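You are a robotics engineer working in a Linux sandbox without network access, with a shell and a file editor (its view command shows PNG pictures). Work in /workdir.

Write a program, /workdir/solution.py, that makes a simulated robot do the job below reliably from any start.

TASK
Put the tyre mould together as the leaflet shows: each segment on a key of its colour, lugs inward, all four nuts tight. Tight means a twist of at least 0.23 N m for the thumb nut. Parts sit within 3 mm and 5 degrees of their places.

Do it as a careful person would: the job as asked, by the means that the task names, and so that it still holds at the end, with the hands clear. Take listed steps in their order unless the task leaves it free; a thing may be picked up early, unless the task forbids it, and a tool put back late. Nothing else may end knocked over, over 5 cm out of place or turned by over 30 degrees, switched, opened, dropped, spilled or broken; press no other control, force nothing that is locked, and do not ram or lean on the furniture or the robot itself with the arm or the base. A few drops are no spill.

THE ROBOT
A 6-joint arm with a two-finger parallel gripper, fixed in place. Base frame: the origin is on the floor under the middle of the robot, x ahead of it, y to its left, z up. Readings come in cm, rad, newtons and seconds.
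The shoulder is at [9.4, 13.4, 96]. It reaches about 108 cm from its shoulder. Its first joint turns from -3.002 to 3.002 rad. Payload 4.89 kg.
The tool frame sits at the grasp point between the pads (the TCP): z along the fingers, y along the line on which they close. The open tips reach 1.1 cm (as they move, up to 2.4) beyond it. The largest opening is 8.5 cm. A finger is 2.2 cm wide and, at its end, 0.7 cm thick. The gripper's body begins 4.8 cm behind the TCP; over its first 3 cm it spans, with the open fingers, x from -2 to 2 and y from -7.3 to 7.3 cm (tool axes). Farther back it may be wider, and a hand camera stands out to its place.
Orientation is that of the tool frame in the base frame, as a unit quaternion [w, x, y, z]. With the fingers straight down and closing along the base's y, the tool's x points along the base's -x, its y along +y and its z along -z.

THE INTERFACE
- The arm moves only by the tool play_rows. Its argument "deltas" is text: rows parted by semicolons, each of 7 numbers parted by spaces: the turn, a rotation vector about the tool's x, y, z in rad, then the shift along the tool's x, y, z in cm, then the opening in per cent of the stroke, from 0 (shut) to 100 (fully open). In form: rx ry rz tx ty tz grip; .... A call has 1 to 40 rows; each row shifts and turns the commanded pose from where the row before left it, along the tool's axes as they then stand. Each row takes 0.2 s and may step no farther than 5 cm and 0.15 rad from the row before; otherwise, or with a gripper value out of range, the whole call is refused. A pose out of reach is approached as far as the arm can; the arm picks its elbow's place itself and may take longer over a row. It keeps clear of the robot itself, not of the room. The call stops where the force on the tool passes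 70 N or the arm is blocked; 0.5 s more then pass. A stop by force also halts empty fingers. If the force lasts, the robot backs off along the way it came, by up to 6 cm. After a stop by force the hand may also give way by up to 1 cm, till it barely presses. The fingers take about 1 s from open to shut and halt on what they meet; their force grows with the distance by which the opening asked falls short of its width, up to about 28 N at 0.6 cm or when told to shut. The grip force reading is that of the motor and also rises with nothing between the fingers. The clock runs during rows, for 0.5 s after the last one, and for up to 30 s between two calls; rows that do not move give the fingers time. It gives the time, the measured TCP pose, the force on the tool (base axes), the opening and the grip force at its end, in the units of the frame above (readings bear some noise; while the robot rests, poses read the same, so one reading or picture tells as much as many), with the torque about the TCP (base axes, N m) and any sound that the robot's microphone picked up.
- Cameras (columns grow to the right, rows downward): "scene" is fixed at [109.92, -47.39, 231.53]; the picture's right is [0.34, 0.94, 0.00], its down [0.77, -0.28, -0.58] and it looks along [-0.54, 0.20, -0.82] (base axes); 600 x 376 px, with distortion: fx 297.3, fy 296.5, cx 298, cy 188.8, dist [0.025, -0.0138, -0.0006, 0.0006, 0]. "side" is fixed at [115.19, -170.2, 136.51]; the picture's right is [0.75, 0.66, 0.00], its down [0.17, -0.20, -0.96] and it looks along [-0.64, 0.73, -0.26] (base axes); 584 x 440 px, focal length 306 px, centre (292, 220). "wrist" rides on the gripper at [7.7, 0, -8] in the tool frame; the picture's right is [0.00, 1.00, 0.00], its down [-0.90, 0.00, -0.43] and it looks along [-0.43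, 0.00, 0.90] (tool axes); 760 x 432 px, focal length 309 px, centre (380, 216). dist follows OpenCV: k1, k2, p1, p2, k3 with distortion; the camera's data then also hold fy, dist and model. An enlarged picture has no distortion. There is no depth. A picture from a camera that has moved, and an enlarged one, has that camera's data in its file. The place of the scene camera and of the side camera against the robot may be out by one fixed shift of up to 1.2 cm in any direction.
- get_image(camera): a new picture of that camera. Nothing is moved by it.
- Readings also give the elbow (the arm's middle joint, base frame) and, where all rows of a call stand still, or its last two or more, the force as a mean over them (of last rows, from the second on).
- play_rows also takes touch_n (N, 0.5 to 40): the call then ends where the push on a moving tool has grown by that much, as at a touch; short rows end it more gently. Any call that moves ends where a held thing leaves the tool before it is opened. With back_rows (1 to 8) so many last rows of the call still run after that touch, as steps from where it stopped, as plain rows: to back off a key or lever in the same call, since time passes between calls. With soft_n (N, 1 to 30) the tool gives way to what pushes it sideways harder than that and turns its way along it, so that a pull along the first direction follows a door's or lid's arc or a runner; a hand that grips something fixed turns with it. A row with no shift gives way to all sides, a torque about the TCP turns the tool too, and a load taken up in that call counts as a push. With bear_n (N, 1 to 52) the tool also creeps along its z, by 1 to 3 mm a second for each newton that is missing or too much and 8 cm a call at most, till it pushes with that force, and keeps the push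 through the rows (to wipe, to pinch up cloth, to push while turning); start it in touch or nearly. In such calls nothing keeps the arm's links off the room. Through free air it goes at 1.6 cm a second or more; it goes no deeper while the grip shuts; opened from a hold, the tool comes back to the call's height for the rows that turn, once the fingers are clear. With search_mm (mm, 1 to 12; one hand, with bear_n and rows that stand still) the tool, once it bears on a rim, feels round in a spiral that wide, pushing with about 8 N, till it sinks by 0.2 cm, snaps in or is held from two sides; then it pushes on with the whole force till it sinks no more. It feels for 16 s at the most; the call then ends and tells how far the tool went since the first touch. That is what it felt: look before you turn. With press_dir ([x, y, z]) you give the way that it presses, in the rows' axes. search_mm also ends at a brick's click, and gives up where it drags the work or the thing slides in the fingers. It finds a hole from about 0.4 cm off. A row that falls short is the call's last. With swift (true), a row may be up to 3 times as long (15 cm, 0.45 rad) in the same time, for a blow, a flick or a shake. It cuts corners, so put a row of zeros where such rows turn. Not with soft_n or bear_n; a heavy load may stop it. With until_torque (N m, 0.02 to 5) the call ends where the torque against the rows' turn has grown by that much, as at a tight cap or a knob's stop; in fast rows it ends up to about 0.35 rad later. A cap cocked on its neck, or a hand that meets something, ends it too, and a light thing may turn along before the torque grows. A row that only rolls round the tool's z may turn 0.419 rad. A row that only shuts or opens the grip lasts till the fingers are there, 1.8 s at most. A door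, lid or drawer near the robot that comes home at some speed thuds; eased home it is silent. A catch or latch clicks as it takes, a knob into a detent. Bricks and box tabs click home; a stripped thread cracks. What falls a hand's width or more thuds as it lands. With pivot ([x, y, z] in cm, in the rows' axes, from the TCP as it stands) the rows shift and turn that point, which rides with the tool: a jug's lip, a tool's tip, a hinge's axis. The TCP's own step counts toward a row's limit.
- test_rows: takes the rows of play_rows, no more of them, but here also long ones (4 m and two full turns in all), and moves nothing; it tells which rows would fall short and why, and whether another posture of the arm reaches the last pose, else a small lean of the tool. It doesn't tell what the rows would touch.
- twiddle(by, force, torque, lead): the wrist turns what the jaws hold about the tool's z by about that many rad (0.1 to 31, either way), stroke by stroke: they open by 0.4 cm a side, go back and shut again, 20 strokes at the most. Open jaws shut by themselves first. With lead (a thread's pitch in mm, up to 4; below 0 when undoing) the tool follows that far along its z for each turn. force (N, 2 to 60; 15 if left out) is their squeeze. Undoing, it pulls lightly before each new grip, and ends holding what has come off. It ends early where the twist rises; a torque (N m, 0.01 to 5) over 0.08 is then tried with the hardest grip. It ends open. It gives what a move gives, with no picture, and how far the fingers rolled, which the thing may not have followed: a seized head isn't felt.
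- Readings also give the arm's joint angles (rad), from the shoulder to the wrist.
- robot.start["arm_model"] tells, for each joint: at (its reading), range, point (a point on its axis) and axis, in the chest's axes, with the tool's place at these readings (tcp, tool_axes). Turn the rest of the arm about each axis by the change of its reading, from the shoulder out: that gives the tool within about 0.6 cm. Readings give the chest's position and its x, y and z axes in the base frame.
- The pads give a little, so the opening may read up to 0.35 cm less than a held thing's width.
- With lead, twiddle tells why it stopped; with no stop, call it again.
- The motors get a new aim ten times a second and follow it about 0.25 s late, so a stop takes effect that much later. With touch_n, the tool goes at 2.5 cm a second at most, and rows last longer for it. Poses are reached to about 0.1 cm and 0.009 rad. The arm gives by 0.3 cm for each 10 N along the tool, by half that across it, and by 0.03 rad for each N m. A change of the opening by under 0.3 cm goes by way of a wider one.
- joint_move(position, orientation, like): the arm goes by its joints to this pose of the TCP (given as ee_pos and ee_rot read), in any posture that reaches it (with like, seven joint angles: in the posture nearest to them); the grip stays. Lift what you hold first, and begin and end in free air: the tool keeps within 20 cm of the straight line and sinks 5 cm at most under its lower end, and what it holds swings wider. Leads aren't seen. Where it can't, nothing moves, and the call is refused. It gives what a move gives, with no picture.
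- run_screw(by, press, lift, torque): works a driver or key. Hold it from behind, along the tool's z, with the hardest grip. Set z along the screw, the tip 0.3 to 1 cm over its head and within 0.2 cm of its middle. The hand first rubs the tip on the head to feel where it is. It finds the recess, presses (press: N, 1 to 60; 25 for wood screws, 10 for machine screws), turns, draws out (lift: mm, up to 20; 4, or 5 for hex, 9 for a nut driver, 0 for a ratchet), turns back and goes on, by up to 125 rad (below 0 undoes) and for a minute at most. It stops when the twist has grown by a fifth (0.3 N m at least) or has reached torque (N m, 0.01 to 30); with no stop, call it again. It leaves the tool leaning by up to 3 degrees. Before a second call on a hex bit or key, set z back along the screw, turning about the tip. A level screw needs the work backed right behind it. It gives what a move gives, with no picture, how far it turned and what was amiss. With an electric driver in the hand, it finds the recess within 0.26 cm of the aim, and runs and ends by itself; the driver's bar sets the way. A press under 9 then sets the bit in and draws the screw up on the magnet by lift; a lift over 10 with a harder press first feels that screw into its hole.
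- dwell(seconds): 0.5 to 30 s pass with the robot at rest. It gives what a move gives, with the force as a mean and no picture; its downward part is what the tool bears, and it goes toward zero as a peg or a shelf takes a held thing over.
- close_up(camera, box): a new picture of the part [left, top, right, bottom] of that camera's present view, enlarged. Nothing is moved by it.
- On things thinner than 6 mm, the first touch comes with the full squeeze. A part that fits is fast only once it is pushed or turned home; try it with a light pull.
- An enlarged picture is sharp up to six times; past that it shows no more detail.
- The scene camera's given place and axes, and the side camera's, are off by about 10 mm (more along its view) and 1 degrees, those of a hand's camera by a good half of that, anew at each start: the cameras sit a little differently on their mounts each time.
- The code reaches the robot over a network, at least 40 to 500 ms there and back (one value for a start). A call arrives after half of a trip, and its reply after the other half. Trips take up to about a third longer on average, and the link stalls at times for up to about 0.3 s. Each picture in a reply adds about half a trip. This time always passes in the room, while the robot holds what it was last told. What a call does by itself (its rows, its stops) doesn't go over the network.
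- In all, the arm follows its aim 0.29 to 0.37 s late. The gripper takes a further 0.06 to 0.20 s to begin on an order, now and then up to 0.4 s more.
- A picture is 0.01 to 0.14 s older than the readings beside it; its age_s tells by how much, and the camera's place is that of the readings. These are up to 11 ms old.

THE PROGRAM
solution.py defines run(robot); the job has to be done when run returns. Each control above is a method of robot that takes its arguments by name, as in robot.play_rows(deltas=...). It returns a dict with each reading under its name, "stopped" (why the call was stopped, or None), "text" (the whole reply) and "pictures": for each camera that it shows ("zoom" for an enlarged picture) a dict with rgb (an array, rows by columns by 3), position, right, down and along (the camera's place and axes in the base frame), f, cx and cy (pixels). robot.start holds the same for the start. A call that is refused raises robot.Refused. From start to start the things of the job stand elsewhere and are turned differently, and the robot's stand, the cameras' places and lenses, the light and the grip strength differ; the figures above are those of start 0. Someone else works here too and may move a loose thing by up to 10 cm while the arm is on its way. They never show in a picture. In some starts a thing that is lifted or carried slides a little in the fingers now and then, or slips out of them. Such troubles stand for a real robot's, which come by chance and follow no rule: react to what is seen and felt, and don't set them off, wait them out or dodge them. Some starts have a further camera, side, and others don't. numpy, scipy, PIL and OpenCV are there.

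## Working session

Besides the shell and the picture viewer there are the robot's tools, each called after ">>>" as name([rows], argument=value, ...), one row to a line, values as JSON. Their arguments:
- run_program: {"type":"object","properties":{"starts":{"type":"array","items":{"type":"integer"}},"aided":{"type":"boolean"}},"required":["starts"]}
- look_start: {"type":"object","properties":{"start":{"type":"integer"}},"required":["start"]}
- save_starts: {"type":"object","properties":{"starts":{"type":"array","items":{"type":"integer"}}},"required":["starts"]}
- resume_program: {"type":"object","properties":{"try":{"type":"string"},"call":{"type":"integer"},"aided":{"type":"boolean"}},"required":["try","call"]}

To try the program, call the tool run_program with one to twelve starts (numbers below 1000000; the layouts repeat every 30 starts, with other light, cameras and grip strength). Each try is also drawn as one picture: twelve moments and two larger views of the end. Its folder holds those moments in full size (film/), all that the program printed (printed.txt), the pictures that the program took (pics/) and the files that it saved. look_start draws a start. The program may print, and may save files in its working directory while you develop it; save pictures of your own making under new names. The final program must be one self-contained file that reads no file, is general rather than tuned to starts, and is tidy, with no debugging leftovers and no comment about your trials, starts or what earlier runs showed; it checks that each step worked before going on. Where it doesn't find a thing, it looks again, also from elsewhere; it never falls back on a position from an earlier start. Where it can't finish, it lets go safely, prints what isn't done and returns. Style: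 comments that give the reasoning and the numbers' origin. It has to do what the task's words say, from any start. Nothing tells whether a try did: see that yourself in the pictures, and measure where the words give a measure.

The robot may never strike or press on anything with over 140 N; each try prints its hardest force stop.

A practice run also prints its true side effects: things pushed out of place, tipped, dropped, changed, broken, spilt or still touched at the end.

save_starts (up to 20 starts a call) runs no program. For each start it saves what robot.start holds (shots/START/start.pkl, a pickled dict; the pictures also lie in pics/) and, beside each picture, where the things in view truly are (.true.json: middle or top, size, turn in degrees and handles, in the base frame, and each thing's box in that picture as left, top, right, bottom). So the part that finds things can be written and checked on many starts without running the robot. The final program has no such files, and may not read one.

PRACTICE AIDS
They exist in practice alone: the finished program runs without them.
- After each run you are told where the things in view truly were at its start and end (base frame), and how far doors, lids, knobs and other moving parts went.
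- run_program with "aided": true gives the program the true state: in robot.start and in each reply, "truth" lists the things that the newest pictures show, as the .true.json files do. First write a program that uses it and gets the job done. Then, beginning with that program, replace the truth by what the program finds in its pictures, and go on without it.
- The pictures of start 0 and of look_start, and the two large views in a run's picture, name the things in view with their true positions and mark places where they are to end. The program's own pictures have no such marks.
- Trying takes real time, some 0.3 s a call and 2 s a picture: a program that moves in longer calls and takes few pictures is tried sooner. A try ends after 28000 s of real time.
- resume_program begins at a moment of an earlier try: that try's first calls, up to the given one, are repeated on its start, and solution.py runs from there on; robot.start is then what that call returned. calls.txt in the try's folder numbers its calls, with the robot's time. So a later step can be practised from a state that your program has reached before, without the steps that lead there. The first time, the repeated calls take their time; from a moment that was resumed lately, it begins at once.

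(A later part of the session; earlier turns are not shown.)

```bash
cd /workdir; cat src/a_geom.py src/b_arm.py src/c_solid.py
```

```text
from collections import namedtuple
from functools import cached_property, lru_cache
from itertools import combinations

import cv2
import numpy as np
from scipy import ndimage
from scipy.optimize import least_squares
from scipy.spatial import ConvexHull
from scipy.spatial.transform import Rotation

# ----------------------------------------------------------------------------------------
# Geometry. Lengths are cm, angles rad; a pose is a 4 x 4 matrix.
# ----------------------------------------------------------------------------------------
X, Y, Z = np.eye(3)
FINGERS_DOWN = np.diag([-1.0, 1.0, -1.0])


def rot(vector):
    return Rotation.from_rotvec(vector).as_matrix()


def rotvec(R):
    return Rotation.from_matrix(R).as_rotvec()


def pose(position=(0, 0, 0), R=np.eye(3)):
    T = np.eye(4)
    T[:3, :3], T[:3, 3] = R, position
    return T


def inv(T):
    return pose(-T[:3, :3].T @ T[:3, 3], T[:3, :3].T)


def apply(T, points):
    return np.asarray(points) @ T[:3, :3].T + T[:3, 3]


def shifted(T, by):
    return pose(T[:3, 3] + by, T[:3, :3])


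def norm(v):
    return np.linalg.norm(v, axis=-1)


def unit(v):
    return v / np.maximum(norm(v), 1e-9)[..., None]


def heading(angle):
    return np.stack([np.cos(angle), np.sin(angle), 0 * angle], -1)


def azimuth(v):
    return np.arctan2(v[..., 1], v[..., 0])


def wrap(angle, period=2 * np.pi):
    return (angle + period / 2) % period - period / 2


def swing(a, b):
    """Rotation vector of the shortest turn from unit vector a to unit vector b."""
    axis = np.cross(a, b)
    return unit(axis) * np.arctan2(norm(axis), a @ b)


def tilt(T):
    """Angle between a pose's z and the vertical."""
    return np.arccos(np.clip(T[2, 2], -1, 1))


def hand(yaw, pitch=0.0):
    """Tool axes: fingers down, then pitched toward the heading 'yaw', away from the camera."""
    return rot(yaw * Z) @ FINGERS_DOWN @ rot(-pitch * Y)


def fingertip(gap):
    """How far the tips reach past the TCP: they swing on 5.75 cm links, from 1.1 to 2.4 cm."""
    return np.sqrt(5.75 ** 2 - (gap / 2 - 0.55) ** 2) - 3.32


# ----------------------------------------------------------------------------------------
# The arm
# ----------------------------------------------------------------------------------------
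STROKE = 8.5
# Link lengths, from the points in the robot's arm_model.
UPPER_ARM, FOREARM, SIDE_OFFSET, WRIST_LINK, WRIST_TO_TCP = 42.5, 39.2, 13.4, 10.0, 24.2


class Arm:
    """Turns poses into rows. Rows are relative to the commanded pose, so that is tracked here."""

    def __init__(self, robot):
        self.robot = robot
        self.reading = robot.start
        self.aim = self.pose
        self.gap = STROKE
        self.base = np.array(robot.start["chest position"]) + robot.start["arm_model"]["point"][0]

    @property
    def pose(self):
        w, x, y, z = self.reading["ee_rot"]
        return pose(self.reading["ee_pos"], Rotation.from_quat([x, y, z, w]).as_matrix())

    def joints(self, T):
        """First and last joint angle, the share of the arm's length in use, the wrist's bend, and its lowest joint."""
        z = T[:3, 2]
        wrist = T[:3, 3] - WRIST_TO_TCP * z - self.base
        first = azimuth(wrist) - np.arcsin(min(1.0, SIDE_OFFSET / norm(wrist[:2])))
        across = heading(first + np.pi / 2)
        outward = unit(np.cross(z, across))
        forearm_end = wrist - WRIST_LINK * outward
        stretch = norm(forearm_end - SIDE_OFFSET * across) / (UPPER_ARM + FOREARM)
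        last = np.arctan2(T[:3, 1] @ outward, -T[:3, 0] @ outward)
        return first, last, stretch, norm(np.cross(z, across)), self.base[2] + min(wrist[2], forearm_end[2])

    def reaches(self, T):
        """True if T lies inside the last joint's range and clear of the arm's singular postures."""
        _, last, stretch, bend, _ = self.joints(T)
        return abs(last) < 2.85 and 0.25 < stretch < 0.99 and bend > 0.45

    def lean_and_yaw(self, T):
        """Splits an orientation so that blending two of them never crosses the last joint's stop."""
        lean = swing(-Z, T[:3, 2])
        yaw = azimuth(-(rot(-lean) @ T[:3, 0]))
        first, last = self.joints(T)[:2]
        return np.append(lean, first - last + wrap(yaw - first + last))

    def path(self, goals, step=4.8, turn=0.145, eased=False):
        """Poses along straight lines through the goals, at most a step and a turn apart.

        Eased, each line begins and ends at rest, so that nothing is jerked out of the fingers."""
        poses, start = [], self.aim
        for goal in goals:
            a, b = self.lean_and_yaw(start), self.lean_and_yaw(goal)
            angle = norm(b[:3] - a[:3]) + abs(b[3] - a[3])
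            rows = max(norm(goal[:3, 3] - start[:3, 3]) / step, angle / turn)
            count = int(max(np.pi / 2 * rows, 4 * np.sqrt(rows)) if eased else rows) + 1
            shares = np.arange(1, count + 1) / count
            for share in (1 - np.cos(np.pi * shares)) / 2 if eased else shares:
                c = a + share * (b - a)
                poses.append(pose(start[:3, 3] + share * (goal[:3, 3] - start[:3, 3]), rot(c[:3]) @ hand(c[3])))
            start = goal
        return poses

    def play(self, poses, **options):
        """Plays one row a pose. Returns why the arm stopped short, or None."""
        for first in range(0, len(poses), 40):
            chunk = [self.aim] + poses[first:first + 40]
            steps = [inv(a) @ b for a, b in zip(chunk, chunk[1:])]
            grip = 100 * np.clip(self.gap / STROKE, 0, 1)
            rows = [" ".join("%.5f" % v for v in (*rotvec(s[:3, :3]), *s[:3, 3], grip)) for s in steps]
            self.reading = self.robot.play_rows(deltas="; ".join(rows), **options)
            self.aim = chunk[-1]
            if self.reading["stopped"]:
                self.aim = self.pose if "measured" in self.reading["stopped"] else self.nearest(chunk)
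                return self.reading["stopped"]
        return None

    def nearest(self, poses):
        """Where on the rows' line the tool has stopped: that is where the robot leaves its aim."""
        between = [shifted(a @ pose(R=rot(share * rotvec(a[:3, :3].T @ b[:3, :3]))), share * (b[:3, 3] - a[:3, 3]))
                   for a, b in zip(poses, poses[1:]) for share in np.linspace(0, 1, 41)]
        here = self.pose
        return min(between, key=lambda T: norm(T[:3, 3] - here[:3, 3]) + 3 * np.linalg.norm(T[:3, :3] - here[:3, :3]))

    def move(self, *goals, step=4.8, turn=0.145, eased=False, **options):
        return self.play(self.path(goals, step, turn, eased), **options)

    def settle(self, goal, up=Z):
        """Comes down on a pose in free air, in short steps that each tell how far the aim has drifted.

        The joints stick and slip by about 0.07 cm, so only a share of each miss is believed."""
        for above, share in ((0.9, 0.4), (0.6, 0.5), (0.3, 0.35), (0.0, 0.25)):
            stopped = self.move(shifted(goal, above * up), step=1.0, touch_n=10)
            if stopped:
                return stopped
            miss = inv(self.aim) @ self.pose
            self.aim = self.aim @ pose(share * miss[:3, 3], rot(0.05 * rotvec(miss[:3, :3])))
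        return None

    def grip(self, gap):
        self.gap = gap
        self.play([self.aim])
        return self.reading["finger_gap"]


# ----------------------------------------------------------------------------------------
# Models of the parts: edges to match in pictures, skin points for colour and for clearance
# ----------------------------------------------------------------------------------------
GREY, RED, BLUE, COPPER, BRASS, BLACK, WOOD, BOARD, TAKEN = range(9)
CREASE = np.cos(0.35)  # faces that meet at more than 20 degrees show a line


def spread(a, b, spacing):
    """Points at the middles of equal steps from a to b."""
    count = max(1, int(round(norm(b - a) / spacing)))
    return a + (np.arange(count)[:, None] + 0.5) / count * (b - a)


class Solid:
    """A rigid part, built up from turned and convex pieces."""

    def __init__(self, name, spacing):
        self.name, self.spacing = name, spacing
        self.edge_rows, self.skin_rows, self.pieces = [], [], []
        self.outlines = {}
        self.round = False

    def add_edge(self, points, along, normal_a, normal_b, sharp):
        columns = np.broadcast_arrays(points, along, normal_a, normal_b)
        self.edge_rows.append(np.hstack([*columns, np.full((len(columns[0]), 1), sharp)]))

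    def add_skin(self, points, normal, colour):
        self.skin_rows.append(np.hstack([*np.broadcast_arrays(points, normal), np.full((len(points), 1), colour)]))

    def lathe(self, profile, colour, at=(0, 0, 0), span=np.pi):
        """Turns an anticlockwise (radius, height) polygon about z, from -span to span."""
        profile, at = np.array(profile, float), np.array(at, float)
        ahead = np.roll(profile, -1, 0)
        ways = unit(ahead - profile)
        normals = ways[:, ::-1] * [1, -1]

        def lift(rz, angle):
            return rz[..., :1] * heading(angle) + rz[..., 1:] * Z

        def around(radius, spacing):
            count = max(int(2 * span * radius / spacing), int(2 * span))
            return ((np.arange(count) + 0.5) / count * 2 - 1) * span

        for p, q, way, normal, before in zip(profile, ahead, ways, normals, np.roll(normals, 1, 0)):
            if p[0] > 0 and normal @ before < CREASE:
                a = around(p[0], self.spacing)
                self.add_edge(at + lift(p, a), heading(a + np.pi / 2), lift(before, a), lift(normal, a), True)
            if p[0] == 0 and q[0] == 0:
                continue
            for s in spread(p, q, self.spacing):
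                if abs(normal[0]) > 0.5:
                    a = around(1, 0.09)
                    half = (a[1] - a[0]) / 2
                    self.add_edge(at + lift(s, a), lift(way, a), lift(normal, a - half), lift(normal, a + half), False)
                if span < np.pi:
                    for end in np.array([[-span], [span]]):
                        cap = heading(end + np.sign(end) * np.pi / 2)
                        self.add_edge(at + lift(s, end), lift(way, end), lift(normal, end), cap, True)
            for s in spread(p, q, 1.5 * self.spacing):
                a = around(s[0], 1.5 * self.spacing)
                self.add_skin(at + lift(s, a), lift(normal, a), colour)

        def contains(points):
            d = points - at
            r, z = np.hypot(d[:, 0], d[:, 1]), d[:, 2]
            inside = np.zeros(len(d), bool)
            for (r0, z0), (r1, z1) in zip(profile, ahead):
                if z0 != z1:
                    inside ^= ((z0 > z) != (z1 > z)) & (r < r0 + (z - z0) * (r1 - r0) / (z1 - z0))
            return inside & (np.abs(azimuth(d)) <= span)

        self.pieces.append(contains)

    def block(self, corners, colour):
        """Adds the convex hull of some corners."""
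        hull = ConvexHull(corners)
        for i, (triangle, plane) in enumerate(zip(hull.simplices, hull.equations)):
            a, b, c = hull.points[triangle]
            for k, j in enumerate(hull.neighbors[i]):
                bend = plane[:3] @ hull.equations[j, :3]
                if j > i and bend < 0.999:
                    p, q = hull.points[np.delete(triangle, k)]
                    self.add_edge(spread(p, q, self.spacing), unit(q - p), plane[:3], hull.equations[j, :3],
                                  bend < CREASE)
            count = int(norm(np.cross(b - a, c - a)) / (2 * self.spacing) ** 2) + 1
            weights = np.random.default_rng(i).dirichlet([1.5] * 3, count)
            self.add_skin(weights @ [a, b, c], plane[:3], colour)

        def contains(points):
            inside = np.all((points > hull.min_bound) & (points < hull.max_bound), 1)
            inside[inside] = (points[inside] @ hull.equations[:, :3].T + hull.equations[:, 3]).max(1) < 0
            return inside

        self.pieces.append(contains)

    def line(self, corners, normal):
        """A line drawn on a face: a label's border, or the mouth of a slot or hole."""
        for p, q in zip(corners, corners[1:]):
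            self.add_edge(spread(p, q, self.spacing / 2), unit(q - p), normal, normal, True)

    def finish(self, middle):
        """Moves the origin to 'middle' and tabulates which space the part fills."""
        self.middle = np.array(middle, float)
        edges, skin = np.vstack(self.edge_rows), np.vstack(self.skin_rows)
        self.edge_points = edges[:, :3] - middle
        self.edge_ways, self.normal_a, self.normal_b = edges[:, 3:6], edges[:, 6:9], edges[:, 9:12]
        self.sharp = edges[:, 12] > 0
        self.skin, self.skin_normals, self.colours = skin[:, :3] - middle, skin[:, 3:6], skin[:, 6].astype(int)
        self.cloud = np.vstack([self.edge_points[self.sharp], self.skin])
        self.radius = norm(self.cloud).max()
        self.voxel = max(0.06, self.radius / 110)
        self.corner = self.cloud.min(0) - 0.3
        axes = [np.arange(lo, hi + 0.3, self.voxel) for lo, hi in zip(self.corner, self.cloud.max(0))]
        cells = np.stack(np.meshgrid(*axes, indexing="ij"), -1)
        filled = np.any([piece(cells.reshape(-1, 3) + middle) for piece in self.pieces], 0)
        # One layer is peeled off, so that a point on the surface never hides itself.
        self.filled = ndimage.binary_erosion(filled.reshape(cells.shape[:3]))
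        self.shell = cells[filled.reshape(self.filled.shape) & ~self.filled]
        self.bulk = np.random.default_rng(0).choice(cells[self.filled], 400)
        return self

    def holds(self, points):
        cells = np.clip(((points - self.corner) / self.voxel + 0.5).astype(int), 0, np.array(self.filled.shape) - 1)
        return self.filled[cells[..., 0], cells[..., 1], cells[..., 2]]

    def hides(self, points, eye):
        """Which points the part hides from an eye; all in its own frame."""
        steps = np.arange(0.1, 2 * self.radius, max(0.12, self.radius / 30))
        return self.holds(points[:, None] + unit(eye - points)[:, None] * steps[:, None]).any(1)

    def outline(self, eye, fineness=18):
        """Edge points, their directions and the skin's indices that an eye (in the part's frame) sees."""
        key = (fineness, *np.round(np.append(unit(eye), np.log(norm(eye)) / 4) * fineness))
        if key not in self.outlines:
            rays = eye - self.edge_points
            a, b = (rays * self.normal_a).sum(1) > 0, (rays * self.normal_b).sum(1) > 0
            edges = np.flatnonzero(np.where(self.sharp, a | b, a ^ b))
            edges = edges[~self.hides(self.edge_points[edges], eye)]
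            skin = np.flatnonzero((unit(eye - self.skin) * self.skin_normals).sum(1) > 0.3)
            skin = skin[~self.hides(self.skin[skin], eye)]
            self.outlines[key] = edges, skin
        edges, skin = self.outlines[key]
        return self.edge_points[edges], self.edge_ways[edges], skin
```

```bash
cd /workdir; cat src/d_parts.py src/e_view.py
```

```text
def turned(name, profile, colour, spacing):
    part = Solid(name, spacing)
    part.lathe(profile, colour)
    part.round = True
    return part.finish((0, 0, max(z for _, z in profile) / 2))


def make_segment(name, colour, lugs, lug_swing, crest, root):
    part = Solid(name, 0.3)
    span = np.radians(22.3)
    part.lathe([(6.5, 0), (8.8, 0), (8.8, 4.1), (8.5, 4.4), (6.5, 4.4)], GREY, span=span)
    for middle in lugs:
        for end in (0.8, 3.85):
            corners = [r * heading(np.radians(middle + lean + side * width / 2)) + z * Z
                       for r, width in ((6.0, crest), (6.55, root))
                       for z, lean in ((end, lug_swing), (2.3, -lug_swing)) for side in (-1, 1)]
            part.block(corners, GREY)
    label = np.array([(x, y, 4.41) for x, y in ((6.8, -0.7), (8.3, -0.7), (8.3, 0.7), (6.8, 0.7), (6.8, -0.7))])
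    part.line(label, Z)
    part.skin_rows = [rows[(rows[:, 2] < 4.39) | (np.abs(rows[:, 1]) > 0.8)] for rows in part.skin_rows]
    part.add_skin(np.array([(x, y, 4.41) for x in (7.15, 7.55, 7.95) for y in (-0.35, 0, 0.35)]), Z, colour)
    for x, normal in ((6.49, -X), (8.79, X)):
        part.line(np.array([(x, -0.43, 0), (x, -0.43, 0.55), (x, 0.43, 0.55), (x, 0.43, 0)]), normal)
    return part.finish((7.55, 0, 2.2))


def make_bed():
    part = Solid("bed", 0.5)
    part.block([(x * half, y * half, z) for x in (-1, 1) for y in (-1, 1)
                for half, z in ((11, -1.8), (11, -0.1), (10.9, 0))], GREY)
    part.lathe([(0, 0), (0.8, 0), (0.8, 3.8), (0.6, 4.0), (0, 4.0)], GREY)
    key = np.array([(x, s * y, z) for x in (6.55, 8.8) for s in (-1, 1) for y, z in ((0.4, 0), (0.4, 0.35), (0.25, 0.5))])
    for k in range(8):
        part.block(key @ rot(k * np.pi / 4 * Z).T, (RED, BLUE)[k % 2])
    for stud in STUDS:
        part.lathe([(0, 0), (0.4, 0), (0.4, 6.9), (0.3, 7.0), (0, 7.0)], GREY, at=stud)
    return part.finish((0, 0, 0))


def make_upper_plate():
    part = Solid("upper plate", 0.5)
    part.lathe([(0, 0), (8.4, 0), (8.4, 0.6), (2.0, 0.6), (2.0, 2.5), (1.9, 2.6), (0, 2.6)], GREY)
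    circle = heading(np.linspace(0, 2 * np.pi, 25))
    for radius in (5.92, 6.4):
        part.line(radius * heading(np.linspace(0, 2 * np.pi, 61)) + 0.6 * Z, Z)
    for stud in STUDS:
        rim = np.vstack([stud + 1.2 * circle, 0.6 * stud + 1.2 * circle])
        part.block(np.vstack([rim, rim + 0.6 * Z]), GREY)
        part.line(stud + 0.48 * circle + 0.6 * Z, Z)
    return part.finish((0, 0, 1.3))


STUDS = 11.4 * heading((np.arange(4) + 0.5) * np.pi / 2)
BED, UPPER = make_bed(), make_upper_plate()
COARSE = make_segment("coarse segment", RED, (-11, 11), 4.5, 5.5, 9.3)
FINE = make_segment("fine segment", BLUE, (-14.8, 0, 14.8), 3.3, 3.7, 5.8)
LOWER = turned("lower plate", [(0.8, 0), (6.47, 0), (6.4, 0.65), (2.42, 0.75), (2.33, 2.2), (0.8, 2.2)], GREY, 0.3)
CORE = turned("bead core", [(0.98, 0), (2.5, 0), (2.7, 0.2), (2.7, 2.0), (2.5, 2.2), (0.98, 2.2), (0.83, 2.05),
                            (0.83, 0.15)], BRASS, 0.25)
RING = turned("closing ring", [(9.13, 0), (10.03, 0), (10.03, 2.4), (9.13, 2.4), (8.85, 2.0), (8.85, 0.4)], BLACK, 0.6)
BUSH = turned("bush", [(0.53, 0), (0.9, 0), (0.9, 4.4), (0.53, 4.4), (0.44, 4.3), (0.44, 0.1)], COPPER, 0.17)
NUT = turned("thumb nut", [(0.43, 0), (0.92, 0), (0.92, 0.8), (1.3, 0.8), (1.39, 0.9), (1.39, 1.88), (1.3, 2.0),
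                           (0.43, 2.0)], GREY, 0.17)


# ----------------------------------------------------------------------------------------
# Pictures
# ----------------------------------------------------------------------------------------
# The hand camera's stated place on the tool; how far it really is off is calibrated.
CAMERA = pose((7.7, 0, -8), np.array([(0, 1, 0), (-0.903, 0, -0.4296), (-0.4296, 0, 0.903)]).T)
WIDTH, HEIGHT, FOCAL = 760, 432, 309.3


def finger_size(up, gap):
    """Half the width, and the thickness, of a finger with its links, so far up from its tip."""
    # It is 0.8 cm thick at its tip and 1.35 cm behind that; its knuckle stands out by 3.1 cm.
    return np.interp(up, (3.5, 4.5), (1.1, 2.0)), np.interp(up, (0.5, 0.7, 5.0, 9.0), (0.8, 1.35, 3.2, 7.3 - gap / 2))


def finger_clearance(points, gap):
    """Rough distance of points (tool frame) from the fingers and their links; below 0 is inside."""
    x, out = np.abs(points[..., 0]), np.abs(points[..., 1]) - gap / 2
    up = fingertip(gap) - points[..., 2]
    half_width, thick = finger_size(up, gap)
    inner = np.interp(up, (4.5, 4.8 + fingertip(gap)), (0.0, -gap / 2 - 1))
    return np.max([x - half_width, out - thick, inner - out, -up], 0)


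def chroma(rgb):
    """Log ratios red/green and green/blue, and log brightness: light and colour cast only shift these."""
    logs = np.log(rgb + 10)
    return np.stack([logs[..., 0] - logs[..., 1], logs[..., 1] - logs[..., 2], logs.mean(-1)], -1)


class View:
    """A picture from the hand camera."""
    OFFSETS = np.arange(-7, 8, dtype=np.float32)

    def __init__(self, picture, gap, mount, grey):
        self.rgb = np.asarray(picture["rgb"], np.float32)
        self.focal, self.centre = picture["f"], np.array([picture["cx"], picture["cy"]])
        axes = np.stack([picture["right"], picture["down"], picture["along"]], 1)
        self.stated = pose(picture["position"], Rotation.from_matrix(axes).as_matrix())
        self.tool = self.stated @ inv(CAMERA)
        self.gap, self.grey, self.levels = gap, grey, {}
        # Depth of the things already known. It takes the points behind it; with no margin, all in its outline.
        self.known, self.margin = np.full((HEIGHT, WIDTH), 1e3, np.float32), -0.8
        self.set_mount(mount)

    def set_mount(self, mount):
        self.camera = self.stated @ mount
        self.eye, self.to_camera = self.camera[:3, 3], inv(self.camera)

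    @cached_property
    def gripper(self):
        """Depth of the gripper on a coarse grid, to tell which points it hides."""
        v, u = np.mgrid[4:HEIGHT:8, 4:WIDTH:8]
        rays = np.dstack([(np.dstack([u, v]) - self.centre) / self.focal, np.ones(u.shape)])
        depths = np.arange(3.0, 17.0, 0.35)
        hit = finger_clearance(apply(inv(self.tool) @ self.camera, rays[:, :, None] * depths[:, None]), self.gap) < 0.1
        return ndimage.minimum_filter(np.where(hit.any(2), depths[hit.argmax(2)], np.inf), 3)

    def project(self, points):
        local = apply(self.to_camera, points)
        depth = np.maximum(local[..., 2], 1e-3)
        return local[..., :2] * (self.focal / depth)[..., None] + self.centre, depth

    def shows(self, uv, depth):
        u, v = uv[..., 0], uv[..., 1]
        framed = (u > 3) & (u < WIDTH - 3) & (v > 3) & (v < HEIGHT - 3)
        return framed & (depth < self.gripper[(v * framed).astype(int) // 8, (u * framed).astype(int) // 8])

    def pixels(self, points):
        """Rows and columns of points, whether the picture shows them, and whether a known thing has taken them."""
        uv, depth = self.project(points)
        seen = self.shows(uv, depth)
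        v, u = (uv[..., 1] * seen).astype(int), (uv[..., 0] * seen).astype(int)
        return v, u, seen, self.known[v, u] < depth + self.margin

    def claim(self, things):
        """Marks things in the picture, so that their edges and colours speak for nothing else."""
        for thing in things:
            uv, depth = self.project(thing.cloud)
            layer = np.full_like(self.known, 1e3)
            for k in np.argsort(-depth):
                if depth[k] > 3 and np.abs(uv[k] - (WIDTH / 2, HEIGHT / 2)).max() < WIDTH:
                    cv2.circle(layer, uv[k].astype(int), int(thing.solid.spacing * self.focal / depth[k]) + 1, depth[k], -1)
            self.known = np.minimum(self.known, layer)
        return self

    def colours_at(self, points):
        v, u, seen, taken = self.pixels(points)
        return np.where(taken, TAKEN, self.colours[v, u]), seen

    @cached_property
    def colours(self):
        """Each pixel's colour class. The limits lie between the materials' values against the bed's grey."""
        a, b, light = np.moveaxis(chroma(cv2.GaussianBlur(self.rgb, (0, 0), 0.7)) - self.grey, -1, 0)
        return np.select([(a > 0.33) & (b < 0.22), (b < -0.38) & (light > -0.55), (b > 0.2) & (b - 1.5 * a > 0.2),
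                          (b > 0.44) & (a > 0.22) | (light < -0.55) & (b > 0.1), light < -0.6,
                          (a > 0.11) & (b > 0.21), (a < -0.14) & (b < -0.13) & (light < 0.2)],
                         [RED, BLUE, BRASS, COPPER, BLACK, WOOD, BOARD], GREY).astype(np.uint8)

    @cached_property
    def field(self):
        """For each of 8 directions, how near each pixel is to an edge across that direction (0 to 1)."""
        gx, gy = self.gradients(int(self.focal > 1.2 * FOCAL))
        xx, xy, yy = (gx * gx).sum(2), (gx * gy).sum(2), (gy * gy).sum(2)
        layers = []
        for c, s, _ in heading(np.arange(8) * np.pi / 8).astype(np.float32):
            power = c * c * xx + 2 * c * s * xy + s * s * yy
            strength = power / (3 + power) * (power / (xx + yy + 1e-6)) ** 6
            layers.append(cv2.resize(cv2.GaussianBlur(cv2.dilate(strength, np.ones((3, 3))), (0, 0), 1.0), (WIDTH, HEIGHT)))
        return np.array(layers, np.float16)

    def gradients(self, level):
        """Colour gradients of the picture shrunk by 2 ** level, in units of what counts as an edge."""
        if level not in self.levels:
            small = cv2.resize(self.rgb, None, fx=0.5 ** level, fy=0.5 ** level, interpolation=cv2.INTER_AREA)
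            small = cv2.GaussianBlur(small, (0, 0), 0.8)
            gx, gy = (cv2.Sobel(small, cv2.CV_32F, k, 1 - k, scale=1 / 8) for k in (1, 0))
            size = np.sqrt((gx ** 2 + gy ** 2).sum(2))
            # An edge must stand out from the grain, and by 2.5 % from the brightness around it.
            floor = np.maximum(2.5 * np.median(size), 0.025 * cv2.blur(norm(small), (5, 5)))[..., None] + 0.3
            self.levels[level] = gx / floor, gy / floor
        return self.levels[level]

    def match(self, points, ways, reach):
        """Looks across each model edge for picture edges within about 'reach' cm.

        Returns the points in sight, how each would move across its edge in the picture (per cm
        of motion), how far it should move (cm), and how strong the evidence for that is."""
        uv, depth = self.project(points)
        along = self.project(points + 0.01 * ways)[0] - uv
        _, _, seen, taken = self.pixels(points)
        seen &= ~taken & (norm(along) > 0.003 * self.focal / depth)
        if seen.sum() < 3:
            return None
        points, uv, depth, across = points[seen], uv[seen], depth[seen], unit(along[seen])[:, ::-1] * [1, -1]
        scale = self.focal / np.median(depth)
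        level = int(np.clip(np.log2(reach * scale / 1.3), 0, 3))
        sigma = np.clip(reach * scale / 2 ** level, 0.9, 3.5)
        at = (uv / 2 ** level - 0.5)[:, None] + across[:, None] * self.OFFSETS[:, None]
        gx, gy = (cv2.remap(g, at.astype(np.float32), None, cv2.INTER_LINEAR) for g in self.gradients(level))
        nx, ny = across[:, :1, None], across[:, 1:, None]
        power, total = ((gx * nx + gy * ny) ** 2).sum(2), (gx ** 2 + gy ** 2).sum(2) + 1e-6
        size = np.sqrt(power)
        left, middle, right = size[:, :-2], size[:, 1:-1], size[:, 2:]
        peak = (middle > left) & (middle >= right)
        offsets = self.OFFSETS[1:-1] + peak * (right - left) / np.maximum(2 * (2 * middle - left - right), 1e-6)
        strength = (power / (1 + power) * (power / total) ** 6)[:, 1:-1]
        votes = peak * strength * np.exp(-0.5 * (offsets / sigma) ** 2)
        pixel = 2 ** level * depth / self.focal
        error = (votes * offsets).sum(1) / (votes.sum(1) + 1e-9) * pixel
        motion = np.column_stack([across, -(across * (uv - self.centre)).sum(1) / self.focal]) @ self.camera[:3, :3].T
        return points, motion, error, votes.max(1), sigma * pixel


# Rounds of a fit: from a seed within about 0.4 cm, and from a pose known to about 0.15 cm.
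WIDE_FIT = (0.4, 0.3, 0.25, 0.2, 0.15, 0.1, 0.07, 0.05, 0.04, 0.03, 0.03)
CLOSE_FIT = WIDE_FIT[4:]


def matches(views, solid, T, reach):
    for view in views:
        points, ways, _ = solid.outline(apply(inv(T), view.eye))
        found = view.match(apply(T, points), ways @ T[:3, :3].T, reach)
        if found:
            yield view, *found


def fit(views, solid, T, reaches, slack=(1.0, 1.0, 1.0, 0.3, 0.3, 0.3), axes=np.eye(3), prior=None):
    """Draws a pose onto the pictures' edges, looking less far at each round.

    'slack' is how far (cm and rad, along and about the axes) it may stray from the prior.
    Returns the pose and the share of the model's edges that were found."""
    prior = T if prior is None else prior
    frame = np.kron(np.eye(2), axes)
    stiffness = frame @ np.diag(np.array(slack, float) ** -2) @ frame.T
    score = 0.0
    for reach in reaches:
        H = stiffness.copy()
        g = stiffness @ np.append(prior[:3, 3] - T[:3, 3], rotvec(prior[:3, :3] @ T[:3, :3].T))
        found = []
        for _, points, motion, error, votes, sigma in matches(views, solid, T, reach):
            J = np.hstack([motion, np.cross(points - T[:3, 3], motion)])
            # Neighbouring points err together, so each counts as a third of a measurement.
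            weighted = J.T * (votes / sigma ** 2 / 3)
            H, g = H + weighted @ J, g + weighted @ error
            found.append(votes)
        if not found:
            return T, 0.0
        step = np.linalg.solve(H, g)
        T = pose(T[:3, 3] + step[:3], rot(step[3:]) @ T[:3, :3])
        score = np.concatenate(found).sum() / (sum(map(len, found)) + 10)
    return T, score


def measure(views, solid, T, tight, loose, axes=np.eye(3)):
    """Fits a pose near to what is expected, unless a freer fit shows clearly more of the part's edges."""
    best, score = fit(views, solid, T, WIDE_FIT, tight, axes)
    starts = [T] + [shifted(T, side * slack * axis) for slack, axis in zip(loose, axes.T) for side in (-1, 1) if score < 0.4]
    free, free_score = max((fit(views, solid, start, WIDE_FIT, loose, axes) for start in starts), key=lambda pair: pair[1])
    return (free, free_score) if free_score > score + 0.04 else (best, score)
```

```bash
cd /workdir; cat src/f_detect.py src/g_grasp.py
```

```text
# ----------------------------------------------------------------------------------------
# Finding parts
# ----------------------------------------------------------------------------------------
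# How well a pixel's class (columns, GREY to TAKEN) suits a part's colour (rows, GREY to BLACK).
SUITS = np.array([[1.0, 0.3, 0.3, 0.3, 0.0, 0.5, 0.0, 0.0, 0.0],
                  [0.0, 1.0, 0.0, 0.2, 0.0, 0.0, 0.0, 0.0, 0.0],
                  [0.0, 0.0, 1.0, 0.0, 0.0, 0.2, 0.0, 0.3, 0.0],
                  [0.2, 0.8, 0.0, 1.0, 0.8, 0.8, 0.3, 0.0, 0.0],
                  [0.0, 0.0, 0.0, 0.4, 1.0, 0.2, 0.0, 0.0, 0.0],
                  [0.3, 0.0, 0.0, 0.3, 0.0, 1.0, 0.0, 0.0, 0.0]])
CELL = 0.3

# The ways each part can lie: its own direction that points up, and the headings to try.
ANY_HEADING, ONE_HEADING = np.arange(30) * np.pi / 15, [0.0]
SEGMENT_RESTS = [(Z, ANY_HEADING), (X, ANY_HEADING), (-X, ANY_HEADING)]
RESTS = {RING: [(Z, ONE_HEADING)],
         UPPER: [(Z, np.arange(24) * np.pi / 48)],
         LOWER: [(Z, ONE_HEADING)],
         CORE: [(Z, ONE_HEADING), (X, ANY_HEADING[:15])],
         COARSE: SEGMENT_RESTS,
         FINE: SEGMENT_RESTS,
         BUSH: [(Z, ONE_HEADING), (X, ANY_HEADING[:15]), (unit(X + 0.7 * Z), ANY_HEADING), (unit(X + 3 * Z), ANY_HEADING[::2])],
         NUT: [(Z, ONE_HEADING), (-Z, ONE_HEADING), (X, ANY_HEADING[::2]), (unit(X + 3 * Z), ANY_HEADING[::4])]}



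def any_rests(solid):
    """Ways of lying about 25 degrees apart, for a part that leans on something."""
    ups = [np.sin(slope) * heading(np.array(angle)) + np.cos(slope) * Z for slope in np.radians(np.arange(0, 181, 22.5))
           for angle in np.linspace(0, 2 * np.pi, 1 if solid.round else int(12 * np.sin(slope)) + 1, endpoint=False)]
    return [(up, ANY_HEADING[::2]) for up in ups if up[2] > (0.6 if solid.radius > 6 else -2)]


def resting_on(up):
    """A turn that makes a part's direction 'up' point upward."""
    return rot(swing(up, Z)) if up[2] > -0.999 else rot(np.pi * X)


class Thing:
    def __init__(self, solid, T, score=1.0):
        self.solid, self.T, self.score = solid, T, score

    @property
    def position(self):
        return self.T[:3, 3]

    @property
    def cloud(self):
        return apply(self.T, self.solid.cloud)

    def resembles(self, other):
        axes = (self.T[:3, :3] * other.T[:3, :3]).sum(0)[2 if self.solid.round else 0:]
        return self.solid is other.solid and norm(self.position - other.position) < 1.5 and axes.min() > 0.85

    def overlaps(self, other):
        return any(a.solid.holds(apply(inv(a.T) @ b.T, b.solid.bulk)).mean() > 0.12
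                   for a, b in ((self, other), (other, self)))


def evidence(views, solid, R, positions, edges=True):
    """For a part turned by R, at each position: the share of its edges, and of its colours, that the views show."""
    centre, sums = positions.mean(0), np.zeros((3, 2, len(positions)))
    for view in views:
        points, ways, skin = solid.outline((view.eye - centre) @ R, 4)
        # Bare metal mirrors the bench in its sides, so only its upper faces tell its colour.
        label = np.isin(solid.colours[skin], (RED, BLUE))
        plain = ~label & ((solid.colours[skin] != GREY) | (solid.skin_normals[skin] @ R[2] > 0.6))
        for k, chosen in ((1, skin[plain]), (2, skin[label])):
            chosen = chosen[::len(chosen) // 20 + 1]
            found, seen = view.colours_at(positions[:, None] + solid.skin[chosen] @ R.T)
            sums[k] += (SUITS[solid.colours[chosen], found] * seen).sum(1), seen.sum(1)
        if edges:
            every = len(points) // 60 + 1
            points, ways = points[::every] @ R.T, ways[::every] @ R.T
            along = view.project(centre + points + 0.01 * ways)[0] - view.project(centre + points)[0]
            layer = np.round(azimuth(along) * 8 / np.pi + 4).astype(int) % 8
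            v, u, seen, taken = view.pixels(positions[:, None] + points)
            sums[0] += (view.field[layer, v, u] * (seen & ~taken)).sum(1), seen.sum(1)
    label = (sums[2, 0] + 4) / (sums[2, 1] + 5)
    return sums[0, 0] / (sums[0, 1] + 20), sums[1, 0] / (sums[1, 1] + 1) * (0.4 + 0.6 * label)


def judge(views, solid, T, reach=0.08):
    """How well a pose is borne out: the share of edges found (0 to about 0.8), less for wrong colours."""
    votes = np.concatenate([np.zeros(20)] + [found[4] for found in matches(views, solid, T, reach)])
    return votes.mean() * evidence(views, solid, T[:3, :3], T[None, :3, 3], False)[1][0]


def best_views(views, point, count=4):
    """The views that see a point from nearest overhead."""
    seeing = [view for view in views if view.pixels(point + 1.5 * np.array([X, -X, Y, -Y]))[2].sum() >= 2]
    return sorted(seeing, key=lambda view: -unit(view.eye - point)[2])[:count]


def colour_counts(views, points):
    """For each point, how many views see it in each colour class."""
    counts = np.zeros((*points.shape[:-1], TAKEN + 1), np.float32)
    for view in views:
        found, seen = view.colours_at(points)
        counts += (found[..., None] == np.arange(TAKEN + 1)) & seen[..., None]
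    return counts


def grown(mask, radius):
    return ndimage.distance_transform_edt(~mask) <= radius / CELL if mask.any() else mask


def opened(mask, radius):
    """What is left of a mask of cells where a disc of that radius fits into it."""
    return grown(ndimage.distance_transform_edt(mask) > radius / CELL, radius)


def likely_cells(views, solid, R, cells, allowed):
    """Cells round which a part's upper side would have its colour in most views."""
    level = np.median(solid.skin[solid.skin_normals @ R[2] > 0.6] @ R[2])
    radius = {RING: 9.6, UPPER: 7.0, LOWER: 5.0, CORE: 1.0}.get(solid, 0.6)
    counts, needed = np.zeros((*allowed.shape, TAKEN + 1), np.float32), grown(allowed, radius + CELL)
    counts[needed] = colour_counts(views, cells[needed] + level * Z)
    size = int(radius / CELL + 0.5)
    circle = cv2.circle(np.zeros((2 * size + 1,) * 2, np.float32), (size, size), size, 1)
    suits, seen = (cv2.filter2D(counts @ weights.astype(np.float32), -1, circle / circle.sum())
                   for weights in (SUITS[np.bincount(solid.colours).argmax()], np.ones(TAKEN + 1)))
    return allowed & (suits > 0.55 * seen) & (seen > 0.8)


def find_seeds(views, solid, rests, cells, allowed, relief):
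    """Rough poses, best first, of a part that rests on the relief over an allowed cell."""
    seeds, floor = [], relief.under(cells, 1)
    for up, headings in rests:
        rest = resting_on(up)
        likely = likely_cells(views, solid, rest, floor + (0.2 - (solid.cloud @ up).min()) * Z, allowed)
        patches, _ = ndimage.label(likely)
        rows, columns = np.nonzero(likely)
        tiles = patches[likely] * 10000 + rows // 40 * 100 + columns // 40
        for tile in np.unique(tiles):
            spots = cells[likely][tiles == tile]
            near = best_views(views, spots.mean(0) + 2 * Z)
            for angle in headings if near and len(spots) > 2 else ():
                R = rot(angle * Z) @ rest
                positions = relief.resting(solid.cloud[::len(solid.cloud) // 80] @ R.T, spots)
                positions = np.vstack([positions + lift * Z for lift in (-0.45, 0, 0.45)])
                scores = np.prod(evidence(near, solid, R, positions), 0)
                for _ in range(3):
                    best = scores.argmax()
                    seeds.append((scores[best], pose(positions[best], R)))
                    scores[norm(positions - positions[best]) < max(2, solid.radius)] = 0
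    return [T for score, T in sorted(seeds, key=lambda seed: -seed[0]) if score > 0.12]


def follow_up(views, solid, seeds, per_place):
    """Fits the best seeds; several at each place, since one may have the part the wrong way round."""
    found, tried = [], []
    for T in seeds:
        rivals = [other for other in tried if norm(other.position - T[:3, 3]) < 0.7 * solid.radius]
        if len(rivals) >= per_place or any(Thing(solid, T).resembles(other) for other in rivals):
            continue
        tried.append(Thing(solid, T))
        near = best_views(views, T[:3, 3])
        scale = 1.5 if solid.radius > 3 else 1
        T, _ = fit(near, solid, T, scale * np.array([0.3, 0.3, 0.25, 0.2, 0.2, 0.15, 0.15, 0.1, 0.1, 0.07, 0.05, 0.05]))
        found.append(Thing(solid, T, judge(near, solid, T)))
        if len(found) >= 5 * per_place:
            break
    return found


def choose(candidates, wanted, least):
    """The best candidates that do not stand in each other's place, at most as many of a kind as are wanted."""
    chosen = []
    for thing in sorted(candidates, key=lambda thing: -thing.score):
        if (thing.score > least and sum(other.solid is thing.solid for other in chosen) < wanted[thing.solid]
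                and not any(thing.overlaps(other) for other in chosen)):
            chosen.append(thing)
    return chosen


# ----------------------------------------------------------------------------------------
# Choosing grasps
# ----------------------------------------------------------------------------------------
@lru_cache(None)
def hand_points(width, opening):
    """Points (tool frame) round all that the hand sweeps while it shuts from 'opening' to 'width'."""
    def box(xs, ys, z):
        return np.array([(x, side * y, z) for x in xs for y in ys for side in (-1, 1)])

    points = []
    for up in np.append(np.arange(0, 2.2, 0.35), np.arange(2.6, 9.5, 0.6)):
        half_width, outer = finger_size(up, opening)
        inner = width / 2 + 0.15 if up < 6 else 0
        ys = np.linspace(inner, opening / 2 + outer, 7)
        points.append(box(np.linspace(-half_width, half_width, 7 if up == 0 else 3), ys, fingertip(width) - up))
    circle = heading(np.linspace(0, 2 * np.pi, 30))
    points += [4.6 * circle - back * Z for back in np.arange(8, 24, 1.5)]
    # The camera, with 1 cm to spare because its real place differs from the stated one.
    points += [CAMERA[:3, 3] + 2.6 * (np.cos(a) * circle + np.sin(a) * Z) for a in np.linspace(-1.2, 1.5, 7)]
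    return np.vstack(points)


class Grasp:
    """A hold on a part: the pads close along 'across' on a point, with the tips 'depth' past it."""

    def __init__(self, point, along, across, width, depth, cost=0.0, final=True):
        R = np.stack([np.cross(across, along), across, along], 1)
        self.tool = pose(point + (depth - fingertip(width)) * along, R)
        self.width, self.cost, self.final = width, cost, final


def grasps_from_above(radius, angles, height, width, leans=(0, -0.15, 0.15, -0.3, 0.3)):
    """Holds with the tips down to 'height' and the pads closing along a radius of the part's axis."""
    return [Grasp(radius * heading(angle) + (height + 1.1 * abs(np.tan(lean))) * Z,
                  rot(lean * heading(angle)) @ -Z, side * heading(angle), width, 0, 6 * abs(lean) + 3 * abs(angle))
            for angle in np.array(angles, float) for lean in leans for side in (-1, 1)]


def slanted_grasps(point, width, cost, final, slants=(25, 35, 45, 55, 65)):
    """Holds that slant between a part's axis and its side, to take it lying and set it down upright."""
    return [Grasp(np.array(point, float), rot(way * slant * Y) @ -Z, side * Y, width, depth, cost - depth, final)
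            for slant in np.radians(slants) for way in (-1, 1) for side in (-1, 1)
            for depth in (-0.1, 0.25, 0.7)]


def segment_grasps():
    holds = []
    for height, cost in ((2.1, 0), (2.5, 1.5), (2.9, 5)):
        for grasp in grasps_from_above(7.35, (0, -0.1, 0.1, -0.17, 0.17), height, 2.9):
            grasp.tool, grasp.cost = shifted(grasp.tool, -FINE.middle), grasp.cost + cost
            holds.append(grasp)
    # A lying segment has one curved face on the bench; it is held by its outer corners.
    return holds + slanted_grasps((0.6, 0, 0), 6.7, 3, False)


GRASPS = {LOWER: grasps_from_above(0, [0], -0.1, 4.8),
          UPPER: grasps_from_above(0, np.arange(12) * np.pi / 12, -0.45, 4.0),
          CORE: grasps_from_above(0, [0], -0.5, 5.4) + slanted_grasps((0, 0, 0), 5.4, 3, False),
          RING: grasps_from_above(9.44, [0], -0.9, 1.2, [0]),
          COARSE: segment_grasps(),
          FINE: segment_grasps(),
          BUSH: grasps_from_above(0, [0], 0.5, 1.8) + slanted_grasps((0, 0, 0.8), 1.8, 3, True),
          NUT: grasps_from_above(0, [0], -0.2, 2.8, [0]) + slanted_grasps((0, 0, 0.4), 2.8, 3, True)
          + slanted_grasps((0, 0, 0.4), 2.8, 3, False, (125, 135, 145))}


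def equivalents(solid, T, count=24):
    """The poses that a part's symmetry makes the same as T."""
    if not solid.round:
        return [T]
    flips = [np.eye(3), rot(np.pi * X)] if solid in (BUSH, CORE) else [np.eye(3)]
    # Counting turns from the horizontal makes sure that a lying part gets a level grip.
    level = azimuth(T[2, :2]) if np.sin(tilt(T)) > 0.05 else 0.0
    return [T @ pose(R=rot((level + angle) * Z) @ flip) for angle in np.arange(count) * 2 * np.pi / count for flip in flips]


class Relief:
    """Heights of everything on the bench, seen from above: the hand comes down on it from there."""
    STEP, SIZE = 0.15, 1000
    # What it costs to come within 0, 0.15, 0.45, 0.9 and 1.8 cm of something.
    MARGINS = ((0, 40), (1, 8), (3, 3), (6, 1), (12, 0.3))

    def __init__(self, centre, heights):
        self.corner, self.heights = centre[:2] - self.STEP * self.SIZE / 2, heights
        self.centre = centre

    def cells(self, points):
        index = np.clip(((points[..., :2] - self.corner) / self.STEP + 0.5).astype(int), 0, self.SIZE - 1)
        return index[..., 1], index[..., 0]

    def with_things(self, things):
        heights = self.heights.copy()
        for thing in things:
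            points = apply(thing.T, thing.solid.shell)
            np.maximum.at(heights, self.cells(points), points[:, 2].astype(np.float32))
        return Relief(self.centre, cv2.morphologyEx(heights, cv2.MORPH_CLOSE, np.ones((3, 3))))

    @cached_property
    def widened(self):
        return [cv2.dilate(self.heights, cv2.getStructuringElement(cv2.MORPH_ELLIPSE, (2 * margin + 1,) * 2))
                for margin, _ in self.MARGINS]

    def under(self, points, margin=0):
        """The points put on the relief; 'margin' picks one of the MARGINS."""
        return points * (1, 1, 0) + self.widened[margin][self.cells(points)][..., None] * Z

    def resting(self, cloud, spots):
        """Where a cloud's origin comes to rest when it is let down over each spot."""
        return spots * (1, 1, 0) + (self.heights[self.cells(spots[:, None] + cloud)] - cloud[:, 2]).max(1)[:, None] * Z

    def crowding(self, points):
        """A cost that grows as points come near anything; over 40 they run into it."""
        cells = self.cells(points)
        depths = [(heights[cells] - points[:, 2]).max() + 0.1 for heights in self.widened]
        return sum(cost * np.clip(depth / 0.3, 0, 1) for depth, (_, cost) in zip(depths, self.MARGINS)) + 5 * max(depths[0], 0)
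```

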